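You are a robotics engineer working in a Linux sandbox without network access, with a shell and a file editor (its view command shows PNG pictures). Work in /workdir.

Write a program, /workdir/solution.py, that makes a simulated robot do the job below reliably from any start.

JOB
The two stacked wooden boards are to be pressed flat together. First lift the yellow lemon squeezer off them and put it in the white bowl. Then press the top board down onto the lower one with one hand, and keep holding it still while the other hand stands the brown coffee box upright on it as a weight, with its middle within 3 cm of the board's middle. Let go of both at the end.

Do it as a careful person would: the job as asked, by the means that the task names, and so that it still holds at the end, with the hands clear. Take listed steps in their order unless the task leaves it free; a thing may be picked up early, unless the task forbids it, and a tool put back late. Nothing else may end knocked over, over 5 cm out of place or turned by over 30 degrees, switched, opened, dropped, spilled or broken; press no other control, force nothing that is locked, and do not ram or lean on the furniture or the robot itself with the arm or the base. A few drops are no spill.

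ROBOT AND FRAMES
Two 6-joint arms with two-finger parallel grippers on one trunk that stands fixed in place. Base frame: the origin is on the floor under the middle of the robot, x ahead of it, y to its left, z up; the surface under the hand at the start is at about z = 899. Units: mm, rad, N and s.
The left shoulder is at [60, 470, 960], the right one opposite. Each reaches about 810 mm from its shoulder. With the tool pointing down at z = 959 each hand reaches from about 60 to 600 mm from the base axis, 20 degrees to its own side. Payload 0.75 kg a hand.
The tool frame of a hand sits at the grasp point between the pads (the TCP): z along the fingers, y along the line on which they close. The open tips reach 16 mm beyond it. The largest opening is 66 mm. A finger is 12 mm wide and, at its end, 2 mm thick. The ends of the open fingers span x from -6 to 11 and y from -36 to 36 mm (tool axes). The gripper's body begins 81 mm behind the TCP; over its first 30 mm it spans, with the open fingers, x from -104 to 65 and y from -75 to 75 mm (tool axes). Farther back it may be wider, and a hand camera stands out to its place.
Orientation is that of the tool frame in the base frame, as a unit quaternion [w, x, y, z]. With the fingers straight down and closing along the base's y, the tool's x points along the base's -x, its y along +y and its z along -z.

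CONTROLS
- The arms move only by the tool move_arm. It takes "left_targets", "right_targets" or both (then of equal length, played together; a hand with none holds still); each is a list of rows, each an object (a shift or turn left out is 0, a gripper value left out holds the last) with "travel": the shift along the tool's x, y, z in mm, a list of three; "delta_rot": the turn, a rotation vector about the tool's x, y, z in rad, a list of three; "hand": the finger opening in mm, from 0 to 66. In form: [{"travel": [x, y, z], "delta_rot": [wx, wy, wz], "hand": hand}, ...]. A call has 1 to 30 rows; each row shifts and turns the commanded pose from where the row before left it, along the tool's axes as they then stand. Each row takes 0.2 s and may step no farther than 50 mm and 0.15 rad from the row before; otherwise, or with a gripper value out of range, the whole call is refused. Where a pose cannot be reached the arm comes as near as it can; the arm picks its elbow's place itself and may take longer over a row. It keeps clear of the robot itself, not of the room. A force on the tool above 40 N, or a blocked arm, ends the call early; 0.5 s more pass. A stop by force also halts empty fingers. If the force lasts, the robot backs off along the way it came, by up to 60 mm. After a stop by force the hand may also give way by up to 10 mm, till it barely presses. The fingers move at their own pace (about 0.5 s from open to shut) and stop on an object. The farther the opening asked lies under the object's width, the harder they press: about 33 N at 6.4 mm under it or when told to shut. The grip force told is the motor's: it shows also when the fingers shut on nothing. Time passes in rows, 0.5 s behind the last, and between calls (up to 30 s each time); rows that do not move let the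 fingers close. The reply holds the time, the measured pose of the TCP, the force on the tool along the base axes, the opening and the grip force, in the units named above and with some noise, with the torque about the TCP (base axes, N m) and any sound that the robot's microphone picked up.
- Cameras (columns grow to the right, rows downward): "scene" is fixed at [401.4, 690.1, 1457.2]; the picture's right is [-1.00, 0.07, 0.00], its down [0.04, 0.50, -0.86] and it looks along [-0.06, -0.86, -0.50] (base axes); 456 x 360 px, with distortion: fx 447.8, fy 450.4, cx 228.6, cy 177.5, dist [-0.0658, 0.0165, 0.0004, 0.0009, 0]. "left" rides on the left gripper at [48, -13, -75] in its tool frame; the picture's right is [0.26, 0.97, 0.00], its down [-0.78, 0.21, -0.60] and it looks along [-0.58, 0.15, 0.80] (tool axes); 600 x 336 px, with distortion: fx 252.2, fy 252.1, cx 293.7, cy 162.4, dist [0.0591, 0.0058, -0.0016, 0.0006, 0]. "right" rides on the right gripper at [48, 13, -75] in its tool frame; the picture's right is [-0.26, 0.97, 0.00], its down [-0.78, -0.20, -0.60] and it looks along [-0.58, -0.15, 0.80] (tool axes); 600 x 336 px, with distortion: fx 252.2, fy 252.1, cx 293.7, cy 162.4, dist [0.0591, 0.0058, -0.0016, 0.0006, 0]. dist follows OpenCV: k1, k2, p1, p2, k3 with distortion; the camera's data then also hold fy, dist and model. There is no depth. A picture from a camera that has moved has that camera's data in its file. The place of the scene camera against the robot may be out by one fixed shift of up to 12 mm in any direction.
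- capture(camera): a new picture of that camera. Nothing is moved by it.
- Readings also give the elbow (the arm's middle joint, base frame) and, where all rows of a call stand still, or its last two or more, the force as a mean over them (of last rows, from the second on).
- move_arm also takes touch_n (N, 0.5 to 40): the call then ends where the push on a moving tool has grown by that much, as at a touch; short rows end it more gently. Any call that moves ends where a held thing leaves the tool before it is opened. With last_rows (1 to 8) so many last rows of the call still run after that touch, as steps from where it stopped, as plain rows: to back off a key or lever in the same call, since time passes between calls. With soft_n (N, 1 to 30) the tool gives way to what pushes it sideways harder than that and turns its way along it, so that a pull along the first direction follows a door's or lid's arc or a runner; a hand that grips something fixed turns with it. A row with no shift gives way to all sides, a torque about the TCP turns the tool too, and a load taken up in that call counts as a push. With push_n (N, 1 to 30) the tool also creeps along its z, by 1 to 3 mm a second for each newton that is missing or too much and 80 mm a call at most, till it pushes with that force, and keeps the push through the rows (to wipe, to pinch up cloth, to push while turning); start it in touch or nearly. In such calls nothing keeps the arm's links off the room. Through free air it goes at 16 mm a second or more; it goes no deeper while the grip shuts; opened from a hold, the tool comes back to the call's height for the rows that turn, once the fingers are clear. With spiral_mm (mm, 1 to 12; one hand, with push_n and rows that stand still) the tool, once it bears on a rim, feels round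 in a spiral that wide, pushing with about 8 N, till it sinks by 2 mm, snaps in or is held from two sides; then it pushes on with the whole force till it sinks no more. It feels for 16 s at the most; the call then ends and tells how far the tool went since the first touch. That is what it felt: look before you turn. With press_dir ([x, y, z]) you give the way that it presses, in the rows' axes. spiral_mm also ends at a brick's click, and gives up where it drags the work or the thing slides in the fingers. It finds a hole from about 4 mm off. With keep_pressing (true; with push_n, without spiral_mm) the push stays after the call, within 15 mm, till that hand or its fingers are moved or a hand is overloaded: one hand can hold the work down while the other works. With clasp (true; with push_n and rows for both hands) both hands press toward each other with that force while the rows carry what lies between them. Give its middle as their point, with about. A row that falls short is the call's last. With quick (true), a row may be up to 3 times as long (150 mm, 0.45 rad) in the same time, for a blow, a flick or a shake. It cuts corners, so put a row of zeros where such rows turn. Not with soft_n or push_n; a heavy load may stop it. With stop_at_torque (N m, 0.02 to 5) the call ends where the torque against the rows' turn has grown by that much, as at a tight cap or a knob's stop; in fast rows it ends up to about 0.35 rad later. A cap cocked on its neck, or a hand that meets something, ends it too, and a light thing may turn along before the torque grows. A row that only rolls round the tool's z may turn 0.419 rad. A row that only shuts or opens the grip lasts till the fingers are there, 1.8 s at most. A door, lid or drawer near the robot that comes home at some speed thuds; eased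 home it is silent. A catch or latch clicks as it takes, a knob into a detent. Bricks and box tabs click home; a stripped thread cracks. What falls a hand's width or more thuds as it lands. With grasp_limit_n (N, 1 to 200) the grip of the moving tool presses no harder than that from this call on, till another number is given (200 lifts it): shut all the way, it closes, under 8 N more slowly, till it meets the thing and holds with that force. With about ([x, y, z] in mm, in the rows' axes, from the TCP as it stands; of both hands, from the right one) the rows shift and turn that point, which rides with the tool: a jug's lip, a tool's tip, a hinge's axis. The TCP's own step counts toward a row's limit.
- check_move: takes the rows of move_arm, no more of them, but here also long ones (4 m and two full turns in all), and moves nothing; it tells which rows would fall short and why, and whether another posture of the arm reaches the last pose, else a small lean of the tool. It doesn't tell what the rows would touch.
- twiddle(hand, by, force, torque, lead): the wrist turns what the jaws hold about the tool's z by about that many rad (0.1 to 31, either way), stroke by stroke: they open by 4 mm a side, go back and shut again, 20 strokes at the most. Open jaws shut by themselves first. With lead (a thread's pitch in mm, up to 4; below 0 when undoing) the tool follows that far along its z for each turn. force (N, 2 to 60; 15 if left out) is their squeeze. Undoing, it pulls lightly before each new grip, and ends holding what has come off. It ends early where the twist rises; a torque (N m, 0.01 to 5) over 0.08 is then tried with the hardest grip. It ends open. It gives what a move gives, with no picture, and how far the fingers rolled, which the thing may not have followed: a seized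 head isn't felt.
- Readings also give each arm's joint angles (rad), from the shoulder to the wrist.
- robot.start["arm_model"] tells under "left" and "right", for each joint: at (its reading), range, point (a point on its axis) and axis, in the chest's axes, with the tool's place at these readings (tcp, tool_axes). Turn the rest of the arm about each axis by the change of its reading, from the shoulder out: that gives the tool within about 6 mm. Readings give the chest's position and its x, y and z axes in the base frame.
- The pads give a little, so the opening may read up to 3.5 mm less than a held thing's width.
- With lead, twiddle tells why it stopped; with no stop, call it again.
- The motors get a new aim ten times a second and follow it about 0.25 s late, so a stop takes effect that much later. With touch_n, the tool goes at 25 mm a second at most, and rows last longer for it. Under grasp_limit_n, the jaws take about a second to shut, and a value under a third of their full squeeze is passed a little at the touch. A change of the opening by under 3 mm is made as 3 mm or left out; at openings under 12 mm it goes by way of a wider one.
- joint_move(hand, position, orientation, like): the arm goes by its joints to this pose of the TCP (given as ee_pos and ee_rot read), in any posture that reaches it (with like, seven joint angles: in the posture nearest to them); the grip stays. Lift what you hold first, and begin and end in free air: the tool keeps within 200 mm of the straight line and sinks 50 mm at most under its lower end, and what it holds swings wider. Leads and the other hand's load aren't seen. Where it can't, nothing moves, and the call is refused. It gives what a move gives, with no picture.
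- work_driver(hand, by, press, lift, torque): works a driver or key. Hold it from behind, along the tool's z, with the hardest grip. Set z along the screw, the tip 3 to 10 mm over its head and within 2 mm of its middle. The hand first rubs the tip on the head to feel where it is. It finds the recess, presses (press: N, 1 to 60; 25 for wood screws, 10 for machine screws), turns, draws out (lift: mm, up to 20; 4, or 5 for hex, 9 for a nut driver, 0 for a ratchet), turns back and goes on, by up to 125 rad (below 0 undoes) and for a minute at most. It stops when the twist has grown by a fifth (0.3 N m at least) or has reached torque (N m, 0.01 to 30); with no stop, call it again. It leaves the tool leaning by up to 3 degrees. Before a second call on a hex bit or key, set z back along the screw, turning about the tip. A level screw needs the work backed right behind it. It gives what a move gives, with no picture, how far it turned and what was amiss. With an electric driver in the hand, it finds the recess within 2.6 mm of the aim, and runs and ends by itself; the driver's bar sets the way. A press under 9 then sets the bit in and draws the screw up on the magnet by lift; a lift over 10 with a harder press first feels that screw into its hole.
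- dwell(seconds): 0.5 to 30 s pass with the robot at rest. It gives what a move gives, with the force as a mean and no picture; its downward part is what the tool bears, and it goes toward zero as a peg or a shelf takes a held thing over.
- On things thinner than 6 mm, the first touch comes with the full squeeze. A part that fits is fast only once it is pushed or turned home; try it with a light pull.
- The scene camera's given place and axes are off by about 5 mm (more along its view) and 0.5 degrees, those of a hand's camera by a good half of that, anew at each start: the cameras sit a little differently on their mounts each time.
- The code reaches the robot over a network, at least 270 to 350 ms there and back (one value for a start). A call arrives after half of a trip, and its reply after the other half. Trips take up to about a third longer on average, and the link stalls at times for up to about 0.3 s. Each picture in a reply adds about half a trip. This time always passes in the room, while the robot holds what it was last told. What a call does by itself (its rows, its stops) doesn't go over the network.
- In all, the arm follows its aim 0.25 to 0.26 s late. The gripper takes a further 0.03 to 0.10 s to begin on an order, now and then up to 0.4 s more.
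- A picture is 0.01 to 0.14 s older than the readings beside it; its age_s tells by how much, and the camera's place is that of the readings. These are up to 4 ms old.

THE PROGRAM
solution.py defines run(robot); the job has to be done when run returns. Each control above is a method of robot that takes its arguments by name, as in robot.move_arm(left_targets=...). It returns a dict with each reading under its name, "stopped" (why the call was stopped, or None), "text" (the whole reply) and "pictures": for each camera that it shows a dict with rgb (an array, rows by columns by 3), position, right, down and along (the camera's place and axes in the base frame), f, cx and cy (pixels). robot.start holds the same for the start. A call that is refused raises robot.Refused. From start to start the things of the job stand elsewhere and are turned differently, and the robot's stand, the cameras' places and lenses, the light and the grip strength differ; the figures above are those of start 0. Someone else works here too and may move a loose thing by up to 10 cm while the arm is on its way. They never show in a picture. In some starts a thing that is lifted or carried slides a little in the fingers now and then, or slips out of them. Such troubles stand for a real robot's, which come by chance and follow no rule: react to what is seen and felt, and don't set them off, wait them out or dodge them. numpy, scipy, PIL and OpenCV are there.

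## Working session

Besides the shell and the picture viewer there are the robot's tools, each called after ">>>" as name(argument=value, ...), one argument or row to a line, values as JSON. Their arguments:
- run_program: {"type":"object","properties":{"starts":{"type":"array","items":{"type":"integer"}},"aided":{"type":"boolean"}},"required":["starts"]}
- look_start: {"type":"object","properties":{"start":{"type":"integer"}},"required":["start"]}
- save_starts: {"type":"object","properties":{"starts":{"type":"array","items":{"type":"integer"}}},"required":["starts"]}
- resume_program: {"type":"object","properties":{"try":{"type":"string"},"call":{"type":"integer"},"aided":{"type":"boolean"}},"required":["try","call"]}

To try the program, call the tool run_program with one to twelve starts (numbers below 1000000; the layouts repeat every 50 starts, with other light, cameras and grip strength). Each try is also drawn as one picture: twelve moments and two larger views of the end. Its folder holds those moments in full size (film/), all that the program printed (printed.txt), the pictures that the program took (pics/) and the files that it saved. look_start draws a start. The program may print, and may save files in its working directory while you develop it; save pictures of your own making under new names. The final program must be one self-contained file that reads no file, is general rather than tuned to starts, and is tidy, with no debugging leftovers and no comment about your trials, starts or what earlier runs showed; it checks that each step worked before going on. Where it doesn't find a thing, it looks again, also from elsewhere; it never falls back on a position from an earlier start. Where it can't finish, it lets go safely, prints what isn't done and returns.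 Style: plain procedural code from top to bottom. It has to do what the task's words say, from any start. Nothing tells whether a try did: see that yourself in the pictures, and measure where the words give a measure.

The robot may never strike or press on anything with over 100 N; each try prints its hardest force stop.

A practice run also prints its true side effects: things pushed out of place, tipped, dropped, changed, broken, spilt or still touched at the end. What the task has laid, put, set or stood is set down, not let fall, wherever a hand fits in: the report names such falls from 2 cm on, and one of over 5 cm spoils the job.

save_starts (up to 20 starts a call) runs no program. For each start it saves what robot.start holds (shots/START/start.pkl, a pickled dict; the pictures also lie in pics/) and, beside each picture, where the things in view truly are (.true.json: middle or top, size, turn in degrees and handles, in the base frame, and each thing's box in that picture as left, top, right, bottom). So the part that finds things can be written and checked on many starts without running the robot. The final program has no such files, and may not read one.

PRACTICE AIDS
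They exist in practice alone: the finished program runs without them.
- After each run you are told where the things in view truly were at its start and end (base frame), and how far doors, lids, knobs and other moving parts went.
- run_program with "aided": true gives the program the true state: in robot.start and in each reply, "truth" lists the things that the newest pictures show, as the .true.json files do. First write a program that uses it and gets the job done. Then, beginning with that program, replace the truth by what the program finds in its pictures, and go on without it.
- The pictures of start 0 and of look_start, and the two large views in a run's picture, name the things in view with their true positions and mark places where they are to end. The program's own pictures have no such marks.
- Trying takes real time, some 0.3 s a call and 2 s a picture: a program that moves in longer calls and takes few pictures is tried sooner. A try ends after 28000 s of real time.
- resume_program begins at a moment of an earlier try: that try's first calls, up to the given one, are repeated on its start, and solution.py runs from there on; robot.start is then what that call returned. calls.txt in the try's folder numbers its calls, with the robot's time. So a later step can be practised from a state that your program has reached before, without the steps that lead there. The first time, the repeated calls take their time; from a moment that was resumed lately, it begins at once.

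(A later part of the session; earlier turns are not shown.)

>>> run_program(
  starts=[7,10],
  aided=true,
)

```text
start 7: the program ran to its end; ended at 105 s after 66 calls; force stops 0; side effects: none; picture: runs/007_start7/film.png
truly, at the start (base frame, mm): lemon squeezer middle [440.0, -50.0, 942.0], turned 90.0 degrees; cereal bowl middle [451.0, -242.0, 930.0], turned 167.0 degrees; wooden board middle [440.0, -50.0, 918.0], turned 180.0 degrees; ground coffee box middle [359.0, 89.0, 970.0], turned 90.0 degrees; wooden board middle [440.0, -50.0, 906.0], turned 180.0 degrees; kitchen timer dial middle [388.0, -380.0, 932.0], turned to 0.0 degrees (shut 0.0, open 327.0); kitchen timer middle [388.0, -380.0, 912.0], turned -90.0 degrees; bread roll middle [468.0, 280.0, 923.0]; red mug middle [650.0, -279.0, 946.0], turned -85.0 degrees; egg middle [361.0, 460.0, 924.0], turned -121.0 degrees; cloth drawer middle [512.0, 105.0, 737.0], slid to -0.0 (shut 0.0, open 408.0)
truly, at the end (base frame, mm): lemon squeezer middle [453.0, -243.0, 925.0], turned 72.0 degrees; cereal bowl middle [452.0, -242.0, 930.0], turned 167.0 degrees; wooden board middle [442.0, -48.0, 918.0], turned -180.0 degrees; ground coffee box middle [435.0, -54.0, 994.0], turned 100.0 degrees; wooden board middle [441.0, -49.0, 906.0], turned -180.0 degrees; kitchen timer dial middle [388.0, -380.0, 932.0], turned to 0.0 degrees (shut 0.0, open 327.0); kitchen timer middle [388.0, -380.0, 912.0], turned -90.0 degrees; dinner plate middle [688.0, 100.0, 912.0], turned -93.0 degrees; red mug middle [650.0, -279.0, 946.0], turned -85.0 degrees; cloth drawer middle [512.0, 105.0, 737.0], slid to -0.0 (shut 0.0, open 408.0)
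truly, parts that move: kitchen timer dial turns from 0 (shut) to 327 (open) degrees: 0 at the start, 0 to 0 on the way, 0 at the end; cloth drawer slides from 0 (shut) to 408 (open) mm: -0 at the start, -0 to -0 on the way, -0 at the end; dishwasher start button slides from 0 (shut) to 2 (open) mm: -0 at the start, -0 to -0 on the way, -0 at the end; sandwich press plate turns from 0 (shut) to 100 (open) degrees: -0 at the start, -0 to -0 on the way, -0 at the end

start 10: the program ran to its end; ended at 113 s after 64 calls; force stops 0; side effects: none; picture: runs/007_start10/film.png
truly, at the start (base frame, mm): lemon squeezer middle [440.0, 50.0, 942.0], turned 90.0 degrees; cereal bowl middle [463.0, -132.0, 930.0], turned 4.0 degrees; wooden board middle [440.0, 50.0, 918.0], turned 180.0 degrees; ground coffee box middle [357.0, 238.0, 970.0], turned 90.0 degrees; wooden board middle [440.0, 50.0, 906.0], turned 180.0 degrees; kitchen timer dial middle [388.0, -280.0, 932.0], turned to 0.0 degrees (shut 0.0, open 327.0); kitchen timer middle [388.0, -280.0, 912.0], turned -90.0 degrees; bread roll middle [468.0, 380.0, 923.0]; red mug middle [650.0, -179.0, 946.0], turned -85.0 degrees
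truly, at the end (base frame, mm): lemon squeezer middle [459.0, -132.0, 925.0], turned 81.0 degrees; cereal bowl middle [459.0, -131.0, 930.0], turned 4.0 degrees; wooden board middle [444.0, 53.0, 918.0], turned -180.0 degrees; ground coffee box middle [434.0, 42.0, 994.0], turned 89.0 degrees; wooden board middle [442.0, 52.0, 906.0], turned -180.0 degrees; kitchen timer dial middle [388.0, -280.0, 932.0], turned to 0.0 degrees (shut 0.0, open 327.0); kitchen timer middle [388.0, -280.0, 912.0], turned -90.0 degrees; bread roll middle [468.0, 380.0, 923.0]; red mug middle [650.0, -179.0, 946.0], turned -85.0 degrees; dinner plate middle [688.0, 200.0, 912.0], turned -93.0 degrees
truly, parts that move: kitchen timer dial turns from 0 (shut) to 327 (open) degrees: 0 at the start, 0 to 0 on the way, 0 at the end; dishwasher start button slides from 0 (shut) to 2 (open) mm: -0 at the start, -0 to -0 on the way, -0 at the end; mini oven timer dial turns from 0 (shut) to 270 (open) degrees: -0 at the start, -0 to -0 on the way, -0 at the end; sandwich press plate turns from 0 (shut) to 100 (open) degrees: -0 at the start, -0 to -0 on the way, -0 at the end; cloth drawer slides from 0 (shut) to 408 (open) mm: -0 at the start, -0 to -0 on the way, -0 at the end
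```

```bash
cd /workdir && cut -c1-170 runs/007_start10/trace.txt
```

```text
0     find board at [435  47 902] yaw 181 lean [-0.2 -0. ] seen 0.85 score 0.90 err [-5 -3  2]
0     find board at [443  38 898] yaw 0 lean [-1.   1.7] seen 0.72 score 0.79 err [  3 -12  -2]
0     find board at [434  45 898] yaw 2 lean [-3.2  2.5] seen 0.74 score 0.78 err [-6 -5 -2]
0     find squeezer at [437  43 922] yaw 4 lean [-0.1 -0.1] seen 1.00 score 0.97 err [-3 -7 -2]
0     find squeezer None
0     find squeezer at [427  37 918] yaw -0 lean [-0.6  0.2] seen 0.56 score 0.72 err [-13 -13  -6]
0     find bowl at [ 455 -126  902] yaw -6 lean [-0.4 -0.2] seen 0.87 score 0.85 err [-8  6  2]
0     find bowl at [ 455 -140  898] yaw -10 lean [-1.6  0. ] seen 0.96 score 0.93 err [-8 -8 -2]
0     find bowl None
0     find box at [357 228 898] yaw 91 lean [0.1 0.1] seen 1.00 score 0.91 err [  0 -10  -2]
0     find box None
0     find box at [343 235 898] yaw 91 lean [-4.3  2. ] seen 0.71 score 0.75 err [-14  -3  -2]
1   mv l t4  [254, 329, 1149] F[9, -8, 9] w66.1   
2   mv r t6 seek:384<put_squeezer_in_bowl:457 [373, -188, 1134] F[14, 14, 12] w66.1   
3 cap right seek:385<put_squeezer_in_bowl:457 squeezer[440, 50, 942] t0 box[357, 238, 970] t0
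3     find bowl at [ 458 -145  902] yaw 15 lean [0.2 2.1] seen 0.97 score 0.95 err [ -5 -13   2]
4   mv r t9 seek:384<put_squeezer_in_bowl:460 [347, -52, 1118] F[-12, -18, -11] w66.1   
5 cap right seek:385<put_squeezer_in_bowl:460 squeezer[440, 50, 942] t0 box[357, 238, 970] t0
5     find squeezer at [440  38 916] yaw 10 lean [-0.5  1. ] seen 1.00 score 0.97 err [  0 -12  -8]
6   mv r t11 take_squeezer:415<put_squeezer_in_bowl:463 [348, -50, 1118] F[-11, -18, -14] w54.0   
7   mv r t14 close_in:399<take_squeezer:416 [413, 4, 993] F[2, 5, 7] w54.0   
8 cap right close_in:400<take_squeezer:416 squeezer[440, 50, 942] t0 box[357, 238, 970] t0
8     follow squeezer at [444  42 919] yaw 11 lean [-0.9  1.7] seen 0.86 score 0.89 shift [3.7 3.8 3.2] err [ 4 -8 -5]
9   mv r t16 close_in:399<take_squeezer:416 [437, 33, 958] F[-18, -23, -7] w54.0   
10 cap right close_in:400<take_squeezer:416 squeezer[440, 50, 942] t0 box[357, 238, 970] t0
10     follow squeezer at [444  42 920] yaw 13 lean [-1.   2.2] seen 0.72 score 0.79 shift [0.2 0.4 1. ] err [ 4 -8 -4]
11   mv r t18 close_in:404<take_squeezer:416 [446, 43, 947] F[-4, -6, 2] w54.0   
12   mv r t20 take_squeezer:417<put_squeezer_in_bowl:463 [446, 44, 946] F[-4, -3, 2] w37.8   
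13   mv r t23 rise:353<lower_into_bowl:428 [446, 43, 1024] F[-6, -9, -2] w37.8   
14   mv r t26 lower_into_bowl:434<put_squeezer_in_bowl:465 [458, -142, 1000] F[17, 14, 5] w37.8   
15   mv r t28 lower_into_bowl:434<put_squeezer_in_bowl:465 [459, -147, 1015] F[13, 12, 2] w37.8   
16 cap right lower_into_bowl:437<put_squeezer_in_bowl:465 squeezer[456, -142, 1012] t6 box[357, 238, 970] t0
16     follow bowl at [ 457 -141  898] yaw 13 lean [-0.1  0.2] seen 0.13 score 0.30 shift [-0.9  4.1 -4.5] err [-6 -9 -2]
17   mv r t31 lower_into_bowl:439<put_squeezer_in_bowl:465 [458, -142, 966] F[4, 2, 6] w37.8   
18   mv r t32 lower_into_bowl:439<put_squeezer_in_bowl:465 [458, -141, 946] F[3, 2, 5] w37.8   
19   mv r t36 lower_into_bowl:441<put_squeezer_in_bowl:465 [459, -140, 933] F[3, 1, 9] w37.8 push  
20   mv r t37 lower_into_bowl:442<put_squeezer_in_bowl:465 [459, -140, 932] F[3, 1, 7] w53.8   
21   mv r t40 rise:353<put_squeezer_in_bowl:468 [458, -141, 1014] F[-2, -2, -9] w53.8   
22   mv r t42 rise:353<put_squeezer_in_bowl:468 [459, -139, 1039] F[-2, -1, -9] w53.8   
23   mv r t43 put_squeezer_in_bowl:469 [459, -139, 1041] F[-6, -5, -4] w65.8   
24   mv r t46 seek:384<put_squeezer_in_bowl:457 [374, -194, 1142] F[-1, -1, -10] w65.8   
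25 cap right seek:385<put_squeezer_in_bowl:457 squeezer[459, -132, 925] t0 box[357, 238, 970] t0
25     find bowl at [ 454 -145  902] yaw -10 lean [0.4 2.1] seen 0.98 score 0.91 err [ -5 -14   2]
26   mv r t48 seek:384<press_board:480 [316, -77, 1161] F[-11, -17, -17] w65.8   
27 cap right seek:385<press_board:480 squeezer[459, -132, 925] t0 box[357, 238, 970] t0
27     find board at [444  41 896] yaw -0 lean [-1.4  2.2] seen 0.88 score 0.91 err [ 4 -9 -4]
28   mv r t52 press_board:487 [329, -12, 1031] F[2, 4, 6] w65.8   
29 cap right press_board:488 squeezer[459, -132, 925] t0 box[357, 238, 970] t0
29     follow board at [451  34 895] yaw -3 lean [-1.3  1.1] seen 0.53 score 0.70 shift [ 6.7 -6.8 -0.2] err [ 11 -16  -5]
30   mv r t54 press_board:492 [328, -12, 1030] F[0, -1, 3] w0.0   
31   mv r t56 press_board:493 [364, -20, 951] F[1, 5, 6] w0.0   
32   mv r t60 press_board:494 [368, -17, 937] F[-2, 2, 19] w0.0 push  
33   mv l t63 seek:384<stand_box_on_board:559 [364, 174, 1160] F[-14, 14, -16] w66.1   
34 cap left seek:385<stand_box_on_board:559 squeezer[459, -132, 925] t0 box[357, 238, 970] t0
34     find board at [435  44 902] yaw 2 lean [-4.   1.1] seen 0.87 score 0.89 err [-8 -8  2]
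35   mv l t66 seek:384<stand_box_on_board:562 [304, 297, 1158] F[12, -9, 10] w66.1   
36 cap left seek:385<stand_box_on_board:562 squeezer[459, -132, 925] t0 box[357, 238, 970] t0
36     find box at [357 228 899] yaw 92 lean [-4.6  1.9] seen 1.00 score 0.91 err [  0 -10  -1]
37   mv l t69 close_in:399<take_box:507 [351, 337, 1071] F[1, 0, 6] w66.1   
38 cap left close_in:400<take_box:507 squeezer[459, -132, 925] t0 box[357, 238, 970] t0
38     follow box at [370 236 915] yaw 92 lean [-3.2 -0. ] seen 0.72 score 0.67 shift [12.9  8.1 15.3] err [13 -2 15]
39   mv l t71 close_in:399<take_box:507 [366, 280, 1056] F[-13, 3, -5] w66.1   
40   mv l t72 close_in:399<take_box:507 [369, 278, 1061] F[-13, 4, -5] w66.1   
41 cap left close_in:400<take_box:507 squeezer[459, -132, 925] t0 box[357, 238, 970] t0
41     follow box at [366 237 913] yaw 94 lean [-3.8  1. ] seen 0.43 score 0.52 shift [-4.3  1.  -1.5] err [ 9 -1 13]
42   mv l t76 close_in:404<take_box:507 [370, 236, 1026] F[3, 1, 7] w66.1   
43   mv l t77 close_in:404<take_box:507 [366, 236, 1018] F[2, 1, 7] w66.1   
44   mv l t79 take_box:508<stand_box_on_board:565 [366, 236, 1017] F[2, 0, 6] w49.6   
45   mv l t80 lower_onto_board:531<stand_box_on_board:567 [365, 236, 1039] F[0, 0, -13] w49.6   
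46   mv l t82 lower_onto_board:531<stand_box_on_board:567 [367, 236, 1062] F[2, -1, -13] w49.6   
47 cap left box_hang:519<lower_onto_board:534 squeezer[459, -132, 925] t0 box[361, 239, 1014] t1
47     follow box at [366 238 956] yaw -84 lean [-4.3  1.4] seen 0.24 score 0.39 shift [-1.   2.4 -0.6] err [ 5 -1 12]
48   mv l t84 lower_onto_board:531<stand_box_on_board:567 [385, 172, 1078] F[-13, 8, -8] w49.6   
49   mv l t86 lower_onto_board:531<stand_box_on_board:567 [391, 167, 1062] F[-14, 6, -6] w49.6   
50 cap left box_hang:519<lower_onto_board:534 squeezer[459, -132, 925] t0 box[386, 169, 1013] t1
50     follow box at [390 169 956] yaw -85 lean [-4.9  1.2] seen 0.24 score 0.38 shift [-1.   2.2 -0.3] err [ 4  0 13]
51   mv l t88 lower_onto_board:531<stand_box_on_board:567 [415, 104, 1062] F[-15, 11, -8] w49.6   
52 cap left box_hang:519<lower_onto_board:534 squeezer[459, -132, 925] t0 box[411, 105, 1013] t1
52     follow box at [414 106 956] yaw -86 lean [-4.8  1.1] seen 0.24 score 0.40 shift [-0.9  1.9  0.2] err [ 3  1 13]
53   mv l t91 lower_onto_board:531<stand_box_on_board:567 [436, 43, 1062] F[-20, 15, -10] w49.6   
54 cap left box_hang:519<lower_onto_board:534 squeezer[459, -132, 925] t0 box[434, 45, 1013] t1
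54     follow box at [435  46 956] yaw -86 lean [-3.8  1.4] seen 0.24 score 0.37 shift [-1.5  3.3 -0.4] err [ 1  1 14]
55   mv l t93 lower_onto_board:539<stand_box_on_board:567 [437, 42, 1044] F[6, -5, 4] w49.6   
56   mv l t97 lower_onto_board:542<stand_box_on_board:567 [439, 41, 1043] F[16, -10, 14] w49.3 push  
57   mv l t99 stand_box_on_board:569 [438, 42, 1040] F[7, -3, 6] w66.1   
58   mv l t101 back_off:358<stand_box_on_board:570 [438, 117, 1094] F[0, -1, -10] w66.1   
59   mv l t103 back_off:358<stand_box_on_board:570 [436, 120, 1118] F[6, -4, -4] w66.1   
60   mv l t105 seek:384<stand_box_on_board:559 [356, 166, 1183] F[-15, 15, -17] w66.1   
61 cap left seek:385<stand_box_on_board:559 squeezer[459, -132, 925] t0 box[435, 42, 994] t0
61     find board at [429  39 902] yaw 2 lean [-2.8  0.1] seen 0.69 score 0.78 err [-15 -14   2]
61     find box at [433  35 926] yaw 90 lean [-4.2  2.3] seen 1.00 score 0.87 err [-2 -7  2]
62   mv r t108 rise:353<let_go:580 [366, -20, 960] F[-1, -3, -9] w0.0   
63   mv r t110 rise:353<let_go:580 [371, -16, 1009] F[0, -3, -9] w0.0   
64   mv r t113 back_off:358<let_go:582 [298, -31, 1094] F[1, -1, -9] w0.0   
```

View /workdir/runs/007_start10/film.png

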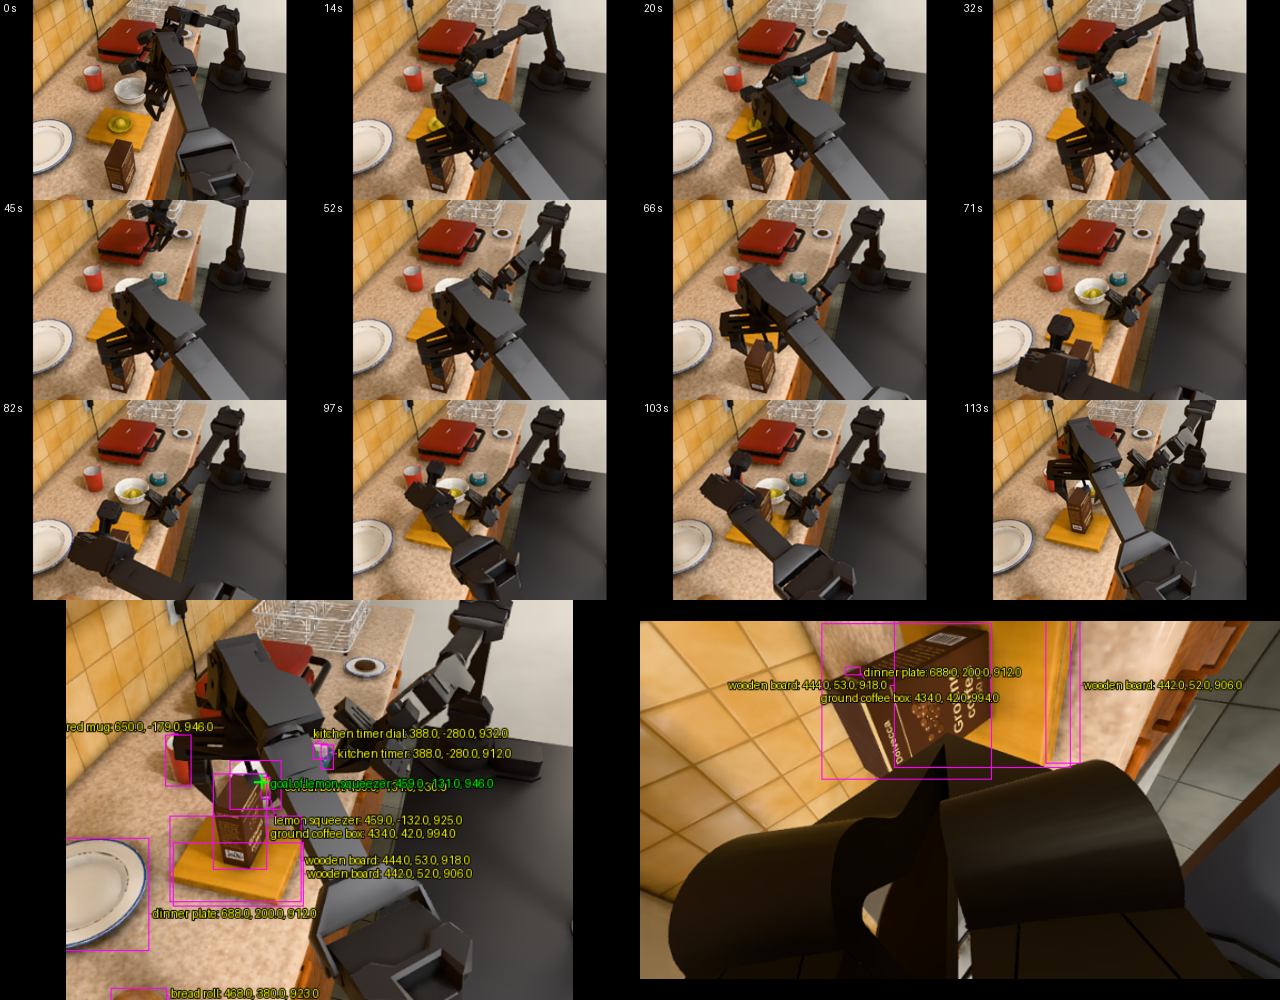

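>>> run_program(
  starts=[0,1,2,3,4,5,8,9],
  aided=true,
)

```text
start 0: the program ran to its end; ended at 137 s after 80 calls; force stops 0; side effects: none; picture: runs/008_start0/film.png
truly, at the start (base frame, mm): lemon squeezer middle [440.0, 50.0, 942.0], turned 90.0 degrees; cereal bowl middle [397.0, -131.0, 930.0], turned 2.0 degrees; wooden board middle [440.0, 50.0, 918.0], turned 180.0 degrees; ground coffee box middle [315.0, 234.0, 970.0], turned 90.0 degrees; wooden board middle [440.0, 50.0, 906.0], turned 180.0 degrees; kitchen timer dial middle [388.0, -280.0, 932.0], turned to 0.0 degrees (shut 0.0, open 327.0); kitchen timer middle [388.0, -280.0, 912.0], turned -90.0 degrees; bread roll middle [468.0, 380.0, 923.0]; red mug middle [650.0, -179.0, 946.0], turned -85.0 degrees; dinner plate middle [688.0, 200.0, 912.0], turned -93.0 degrees; cloth drawer middle [512.0, 205.0, 737.0], slid to -0.0 (shut 0.0, open 408.0); egg middle [361.0, 560.0, 924.0], turned -121.0 degrees
truly, at the end (base frame, mm): lemon squeezer middle [397.0, -131.0, 925.0], turned 76.0 degrees; cereal bowl middle [397.0, -131.0, 930.0], turned 2.0 degrees; wooden board middle [445.0, 53.0, 918.0], turned -180.0 degrees; ground coffee box middle [429.0, 39.0, 994.0], turned 92.0 degrees; wooden board middle [443.0, 52.0, 906.0], turned -180.0 degrees; kitchen timer dial middle [388.0, -280.0, 932.0], turned to 0.0 degrees (shut 0.0, open 327.0); kitchen timer middle [388.0, -280.0, 912.0], turned -90.0 degrees; red mug middle [650.0, -179.0, 946.0], turned -85.0 degrees; dinner plate middle [688.0, 200.0, 912.0], turned -93.0 degrees
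truly, parts that move: kitchen timer dial turns from 0 (shut) to 327 (open) degrees: 0 at the start, 0 to 0 on the way, 0 at the end; cloth drawer slides from 0 (shut) to 408 (open) mm: -0 at the start, -0 to -0 on the way, -0 at the end; sandwich press plate turns from 0 (shut) to 100 (open) degrees: -0 at the start, -0 to -0 on the way, -0 at the end; mini oven timer dial turns from 0 (shut) to 270 (open) degrees: -0 at the start, -0 to -0 on the way, -0 at the end

start 1: the program ran to its end; ended at 144 s after 83 calls; force stops 0; side effects: none; picture: runs/008_start1/film.png
truly, at the start (base frame, mm): lemon squeezer middle [440.0, 0.0, 942.0], turned 90.0 degrees; cereal bowl middle [476.0, -184.0, 930.0], turned 9.0 degrees; wooden board middle [440.0, 0.0, 918.0], turned 180.0 degrees; ground coffee box middle [413.0, 218.0, 970.0], turned 90.0 degrees; wooden board middle [440.0, 0.0, 906.0], turned 180.0 degrees; kitchen timer dial middle [388.0, -330.0, 932.0], turned to 0.0 degrees (shut 0.0, open 327.0); kitchen timer middle [388.0, -330.0, 912.0], turned -90.0 degrees; bread roll middle [468.0, 330.0, 923.0]; red mug middle [650.0, -229.0, 946.0], turned -85.0 degrees
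truly, at the end (base frame, mm): lemon squeezer middle [475.0, -183.0, 925.0], turned 78.0 degrees; cereal bowl middle [476.0, -184.0, 930.0], turned 9.0 degrees; wooden board middle [442.0, 1.0, 918.0], turned -180.0 degrees; ground coffee box middle [440.0, -3.0, 994.0], turned 92.0 degrees; wooden board middle [441.0, 1.0, 906.0], turned -180.0 degrees; kitchen timer dial middle [388.0, -330.0, 932.0], turned to 0.0 degrees (shut 0.0, open 327.0); bread roll middle [468.0, 330.0, 923.0]; kitchen timer middle [388.0, -330.0, 912.0], turned -90.0 degrees; dinner plate middle [688.0, 150.0, 912.0], turned -93.0 degrees; red mug middle [650.0, -229.0, 946.0], turned -85.0 degrees
truly, parts that move: kitchen timer dial turns from 0 (shut) to 327 (open) degrees: 0 at the start, 0 to 0 on the way, 0 at the end; dishwasher start button slides from 0 (shut) to 2 (open) mm: -0 at the start, -0 to -0 on the way, -0 at the end; sandwich press plate turns from 0 (shut) to 100 (open) degrees: -0 at the start, -0 to -0 on the way, -0 at the end; cloth drawer slides from 0 (shut) to 408 (open) mm: -0 at the start, -0 to -0 on the way, -0 at the end; mini oven timer dial turns from 0 (shut) to 270 (open) degrees: -0 at the start, -0 to -0 on the way, -0 at the end

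start 2: the program ran to its end; ended at 117 s after 66 calls; force stops 0; side effects: none; picture: runs/008_start2/film.png
truly, at the start (base frame, mm): lemon squeezer middle [440.0, 50.0, 942.0], turned 90.0 degrees; cereal bowl middle [408.0, -145.0, 930.0], turned 1.0 degrees; wooden board middle [440.0, 50.0, 918.0], turned 180.0 degrees; ground coffee box middle [322.0, 330.0, 970.0], turned 90.0 degrees; kitchen timer dial middle [388.0, -280.0, 932.0], turned to 0.0 degrees (shut 0.0, open 327.0); wooden board middle [440.0, 50.0, 906.0], turned 180.0 degrees; kitchen timer middle [388.0, -280.0, 912.0], turned -90.0 degrees; bread roll middle [468.0, 380.0, 923.0]; egg middle [361.0, 560.0, 924.0], turned -121.0 degrees; red mug middle [650.0, -179.0, 946.0], turned -85.0 degrees; small egg tray middle [358.0, 580.0, 911.0], turned -90.0 degrees; egg middle [362.0, 607.0, 924.0], turned -154.0 degrees; cloth drawer middle [512.0, 205.0, 737.0], slid to -0.0 (shut 0.0, open 408.0)
truly, at the end (base frame, mm): lemon squeezer middle [408.0, -146.0, 925.0], turned 79.0 degrees; cereal bowl middle [408.0, -145.0, 930.0], turned 1.0 degrees; wooden board middle [443.0, 52.0, 918.0], turned -180.0 degrees; ground coffee box middle [436.0, 47.0, 994.0], turned 91.0 degrees; wooden board middle [441.0, 51.0, 906.0], turned -180.0 degrees; kitchen timer dial middle [388.0, -280.0, 932.0], turned to 0.0 degrees (shut 0.0, open 327.0); kitchen timer middle [388.0, -280.0, 912.0], turned -90.0 degrees; bread roll middle [468.0, 380.0, 923.0]; dinner plate middle [688.0, 200.0, 912.0], turned -93.0 degrees; red mug middle [650.0, -179.0, 946.0], turned -85.0 degrees
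truly, parts that move: kitchen timer dial turns from 0 (shut) to 327 (open) degrees: 0 at the start, 0 to 0 on the way, 0 at the end; cloth drawer slides from 0 (shut) to 408 (open) mm: -0 at the start, -0 to -0 on the way, -0 at the end; mini oven temperature dial turns from 0 (shut) to 270 (open) degrees: 0 at the start, 0 to 0 on the way, 0 at the end; dishwasher start button slides from 0 (shut) to 2 (open) mm: -0 at the start, -0 to -0 on the way, -0 at the end; mini oven timer dial turns from 0 (shut) to 270 (open) degrees: -0 at the start, -0 to -0 on the way, -0 at the end; sandwich press plate turns from 0 (shut) to 100 (open) degrees: -0 at the start, -0 to -0 on the way, -0 at the end; dishwasher program dial turns from 0 (shut) to 240 (open) degrees: 0 at the start, 0 to 0 on the way, 0 at the end

start 3: the program ran to its end; ended at 147 s after 81 calls; force stops 0; side effects: none; picture: runs/008_start3/film.png
truly, at the start (base frame, mm): lemon squeezer middle [490.0, 50.0, 942.0], turned 90.0 degrees; cereal bowl middle [476.0, -122.0, 930.0], turned -91.0 degrees; wooden board middle [490.0, 50.0, 918.0], turned 180.0 degrees; ground coffee box middle [440.0, 270.0, 970.0], turned 90.0 degrees; kitchen timer dial middle [438.0, -280.0, 932.0], turned to 0.0 degrees (shut 0.0, open 327.0); kitchen timer middle [438.0, -280.0, 912.0], turned -90.0 degrees; wooden board middle [490.0, 50.0, 906.0], turned 180.0 degrees; bread roll middle [518.0, 380.0, 923.0]
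truly, at the end (base frame, mm): lemon squeezer middle [476.0, -123.0, 925.0], turned 105.0 degrees; cereal bowl middle [477.0, -123.0, 930.0], turned -92.0 degrees; wooden board middle [496.0, 54.0, 918.0], turned -180.0 degrees; ground coffee box middle [486.0, 45.0, 994.0], turned 92.0 degrees; wooden board middle [493.0, 53.0, 906.0], turned -180.0 degrees; kitchen timer dial middle [438.0, -280.0, 932.0], turned to 0.0 degrees (shut 0.0, open 327.0); kitchen timer middle [438.0, -280.0, 912.0], turned -90.0 degrees; bread roll middle [518.0, 380.0, 923.0]; red mug middle [700.0, -179.0, 946.0], turned -85.0 degrees; dinner plate middle [738.0, 200.0, 912.0], turned -93.0 degrees
truly, parts that move: kitchen timer dial turns from 0 (shut) to 327 (open) degrees: 0 at the start, 0 to 0 on the way, 0 at the end; dishwasher start button slides from 0 (shut) to 2 (open) mm: -0 at the start, -0 to -0 on the way, -0 at the end; sandwich press plate turns from 0 (shut) to 100 (open) degrees: -0 at the start, -0 to -0 on the way, -0 at the end; cloth drawer slides from 0 (shut) to 408 (open) mm: -0 at the start, -0 to -0 on the way, -0 at the end; mini oven temperature dial turns from 0 (shut) to 270 (open) degrees: -0 at the start, -0 to -0 on the way, -0 at the end

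start 4: the program ran to its end; ended at 125 s after 76 calls; force stops 0; side effects: none; picture: runs/008_start4/film.png
truly, at the start (base frame, mm): lemon squeezer middle [440.0, 50.0, 942.0], turned 90.0 degrees; cereal bowl middle [442.0, -150.0, 930.0], turned 87.0 degrees; wooden board middle [440.0, 50.0, 918.0], turned 180.0 degrees; ground coffee box middle [491.0, 190.0, 970.0], turned 90.0 degrees; wooden board middle [440.0, 50.0, 906.0], turned 180.0 degrees; kitchen timer dial middle [388.0, -280.0, 932.0], turned to 0.0 degrees (shut 0.0, open 327.0); kitchen timer middle [388.0, -280.0, 912.0], turned -90.0 degrees; bread roll middle [468.0, 380.0, 923.0]; red mug middle [650.0, -179.0, 946.0], turned -85.0 degrees; egg middle [361.0, 560.0, 924.0], turned -121.0 degrees; cloth drawer middle [512.0, 205.0, 737.0], slid to -0.0 (shut 0.0, open 408.0); dinner plate middle [688.0, 200.0, 912.0], turned -93.0 degrees
truly, at the end (base frame, mm): lemon squeezer middle [441.0, -150.0, 925.0], turned 77.0 degrees; cereal bowl middle [442.0, -150.0, 930.0], turned 87.0 degrees; wooden board middle [443.0, 52.0, 918.0], turned -180.0 degrees; ground coffee box middle [441.0, 44.0, 994.0], turned 92.0 degrees; wooden board middle [442.0, 51.0, 906.0], turned -180.0 degrees; kitchen timer dial middle [388.0, -280.0, 932.0], turned to 0.0 degrees (shut 0.0, open 327.0); kitchen timer middle [388.0, -280.0, 912.0], turned -90.0 degrees; bread roll middle [468.0, 380.0, 923.0]; dinner plate middle [688.0, 200.0, 912.0], turned -93.0 degrees; red mug middle [650.0, -179.0, 946.0], turned -85.0 degrees
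truly, parts that move: kitchen timer dial turns from 0 (shut) to 327 (open) degrees: 0 at the start, 0 to 0 on the way, 0 at the end; cloth drawer slides from 0 (shut) to 408 (open) mm: -0 at the start, -0 to -0 on the way, -0 at the end; sandwich press plate turns from 0 (shut) to 100 (open) degrees: -0 at the start, -0 to -0 on the way, -0 at the end

start 5: the program ran to its end; ended at 114 s after 66 calls; force stops 0; side effects: none; picture: runs/008_start5/film.png
truly, at the start (base frame, mm): lemon squeezer middle [490.0, 50.0, 942.0], turned 90.0 degrees; cereal bowl middle [432.0, -133.0, 930.0], turned -11.0 degrees; wooden board middle [490.0, 50.0, 918.0], turned -180.0 degrees; ground coffee box middle [499.0, 272.0, 970.0], turned 90.0 degrees; kitchen timer dial middle [438.0, -280.0, 932.0], turned to 0.0 degrees (shut 0.0, open 327.0); kitchen timer middle [438.0, -280.0, 912.0], turned -90.0 degrees; wooden board middle [490.0, 50.0, 906.0], turned -180.0 degrees; bread roll middle [518.0, 380.0, 923.0]; egg middle [411.0, 560.0, 924.0], turned -121.0 degrees
truly, at the end (base frame, mm): lemon squeezer middle [430.0, -133.0, 925.0], turned 81.0 degrees; cereal bowl middle [431.0, -133.0, 930.0], turned -11.0 degrees; wooden board middle [495.0, 54.0, 918.0], turned -180.0 degrees; ground coffee box middle [492.0, 51.0, 994.0], turned 91.0 degrees; wooden board middle [493.0, 52.0, 906.0], turned -180.0 degrees; bread roll middle [518.0, 380.0, 923.0]; kitchen timer dial middle [438.0, -280.0, 932.0], turned to 0.0 degrees (shut 0.0, open 327.0); kitchen timer middle [438.0, -280.0, 912.0], turned -90.0 degrees; dinner plate middle [738.0, 200.0, 912.0], turned -93.0 degrees; red mug middle [700.0, -178.0, 946.0], turned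 -85.0 degrees; egg middle [411.0, 560.0, 924.0], turned -121.0 degrees
truly, parts that move: kitchen timer dial turns from 0 (shut) to 327 (open) degrees: 0 at the start, 0 to 0 on the way, 0 at the end; dishwasher start button slides from 0 (shut) to 2 (open) mm: -0 at the start, -0 to -0 on the way, -0 at the end; mini oven temperature dial turns from 0 (shut) to 270 (open) degrees: -0 at the start, -0 to -0 on the way, -0 at the end; cloth drawer slides from 0 (shut) to 408 (open) mm: -0 at the start, -0 to -0 on the way, -0 at the end; sandwich press plate turns from 0 (shut) to 100 (open) degrees: -0 at the start, -0 to -0 on the way, -0 at the end; mini oven timer dial turns from 0 (shut) to 270 (open) degrees: -0 at the start, -0 to -0 on the way, -0 at the end

start 8: the program ran to its end; ended at 114 s after 65 calls; force stops 0; side effects: none; picture: runs/008_start8/film.png
truly, at the start (base frame, mm): lemon squeezer middle [490.0, 50.0, 942.0], turned 90.0 degrees; cereal bowl middle [504.0, -136.0, 930.0], turned -111.0 degrees; wooden board middle [490.0, 50.0, 918.0], turned 180.0 degrees; ground coffee box middle [563.0, 201.0, 970.0], turned 90.0 degrees; wooden board middle [490.0, 50.0, 906.0], turned 180.0 degrees; kitchen timer dial middle [438.0, -280.0, 932.0], turned to 0.0 degrees (shut 0.0, open 327.0); kitchen timer middle [438.0, -280.0, 912.0], turned -90.0 degrees; bread roll middle [518.0, 380.0, 923.0]
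truly, at the end (base frame, mm): lemon squeezer middle [505.0, -137.0, 925.0], turned 75.0 degrees; cereal bowl middle [504.0, -136.0, 930.0], turned -111.0 degrees; wooden board middle [495.0, 54.0, 918.0], turned -180.0 degrees; ground coffee box middle [483.0, 42.0, 994.0], turned 91.0 degrees; wooden board middle [493.0, 52.0, 906.0], turned -180.0 degrees; kitchen timer dial middle [438.0, -280.0, 932.0], turned to 0.0 degrees (shut 0.0, open 327.0); kitchen timer middle [438.0, -280.0, 912.0], turned -90.0 degrees; bread roll middle [518.0, 380.0, 923.0]; red mug middle [700.0, -179.0, 946.0], turned -85.0 degrees; dinner plate middle [738.0, 200.0, 912.0], turned -93.0 degrees
truly, parts that move: kitchen timer dial turns from 0 (shut) to 327 (open) degrees: 0 at the start, 0 to 0 on the way, 0 at the end; dishwasher start button slides from 0 (shut) to 2 (open) mm: -0 at the start, -0 to -0 on the way, -0 at the end; mini oven timer dial turns from 0 (shut) to 270 (open) degrees: -0 at the start, -0 to -0 on the way, -0 at the end; sandwich press plate turns from 0 (shut) to 100 (open) degrees: -0 at the start, -0 to -0 on the way, -0 at the end; cloth drawer slides from 0 (shut) to 408 (open) mm: -0 at the start, -0 to -0 on the way, -0 at the end; mini oven temperature dial turns from 0 (shut) to 270 (open) degrees: 0 at the start, 0 to 0 on the way, 0 at the end

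start 9: the program ran to its end; ended at 115 s after 65 calls; force stops 0; side effects: none; picture: runs/008_start9/film.png
truly, at the start (base frame, mm): lemon squeezer middle [490.0, 0.0, 942.0], turned 90.0 degrees; cereal bowl middle [510.0, -200.0, 930.0], turned 90.0 degrees; wooden board middle [490.0, 0.0, 918.0], turned 180.0 degrees; ground coffee box middle [564.0, 205.0, 970.0], turned 90.0 degrees; kitchen timer dial middle [438.0, -330.0, 932.0], turned to 0.0 degrees (shut 0.0, open 327.0); kitchen timer middle [438.0, -330.0, 912.0], turned -90.0 degrees; wooden board middle [490.0, 0.0, 906.0], turned 180.0 degrees; bread roll middle [518.0, 330.0, 923.0]; red mug middle [700.0, -229.0, 946.0], turned -85.0 degrees
truly, at the end (base frame, mm): lemon squeezer middle [508.0, -201.0, 925.0], turned 77.0 degrees; cereal bowl middle [509.0, -201.0, 930.0], turned 90.0 degrees; wooden board middle [494.0, 3.0, 918.0], turned 180.0 degrees; ground coffee box middle [504.0, 8.0, 994.0], turned 108.0 degrees; wooden board middle [492.0, 2.0, 906.0], turned -180.0 degrees; bread roll middle [518.0, 330.0, 923.0]; kitchen timer dial middle [438.0, -330.0, 932.0], turned to 0.0 degrees (shut 0.0, open 327.0); kitchen timer middle [438.0, -330.0, 912.0], turned -90.0 degrees; dinner plate middle [738.0, 150.0, 912.0], turned -93.0 degrees; egg middle [411.0, 510.0, 924.0], turned -121.0 degrees; red mug middle [700.0, -229.0, 946.0], turned -85.0 degrees; cloth drawer middle [562.0, 155.0, 737.0], slid to -0.0 (shut 0.0, open 408.0); small egg tray middle [408.0, 530.0, 911.0], turned -90.0 degrees
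truly, parts that move: kitchen timer dial turns from 0 (shut) to 327 (open) degrees: 0 at the start, 0 to 0 on the way, 0 at the end; mini oven temperature dial turns from 0 (shut) to 270 (open) degrees: 0 at the start, 0 to 0 on the way, 0 at the end; dishwasher start button slides from 0 (shut) to 2 (open) mm: -0 at the start, -0 to -0 on the way, -0 at the end; mini oven timer dial turns from 0 (shut) to 270 (open) degrees: -0 at the start, -0 to -0 on the way, -0 at the end; sandwich press plate turns from 0 (shut) to 100 (open) degrees: -0 at the start, -0 to -0 on the way, -0 at the end; cloth drawer slides from 0 (shut) to 408 (open) mm: -0 at the start, -0 to -0 on the way, -0 at the end
```

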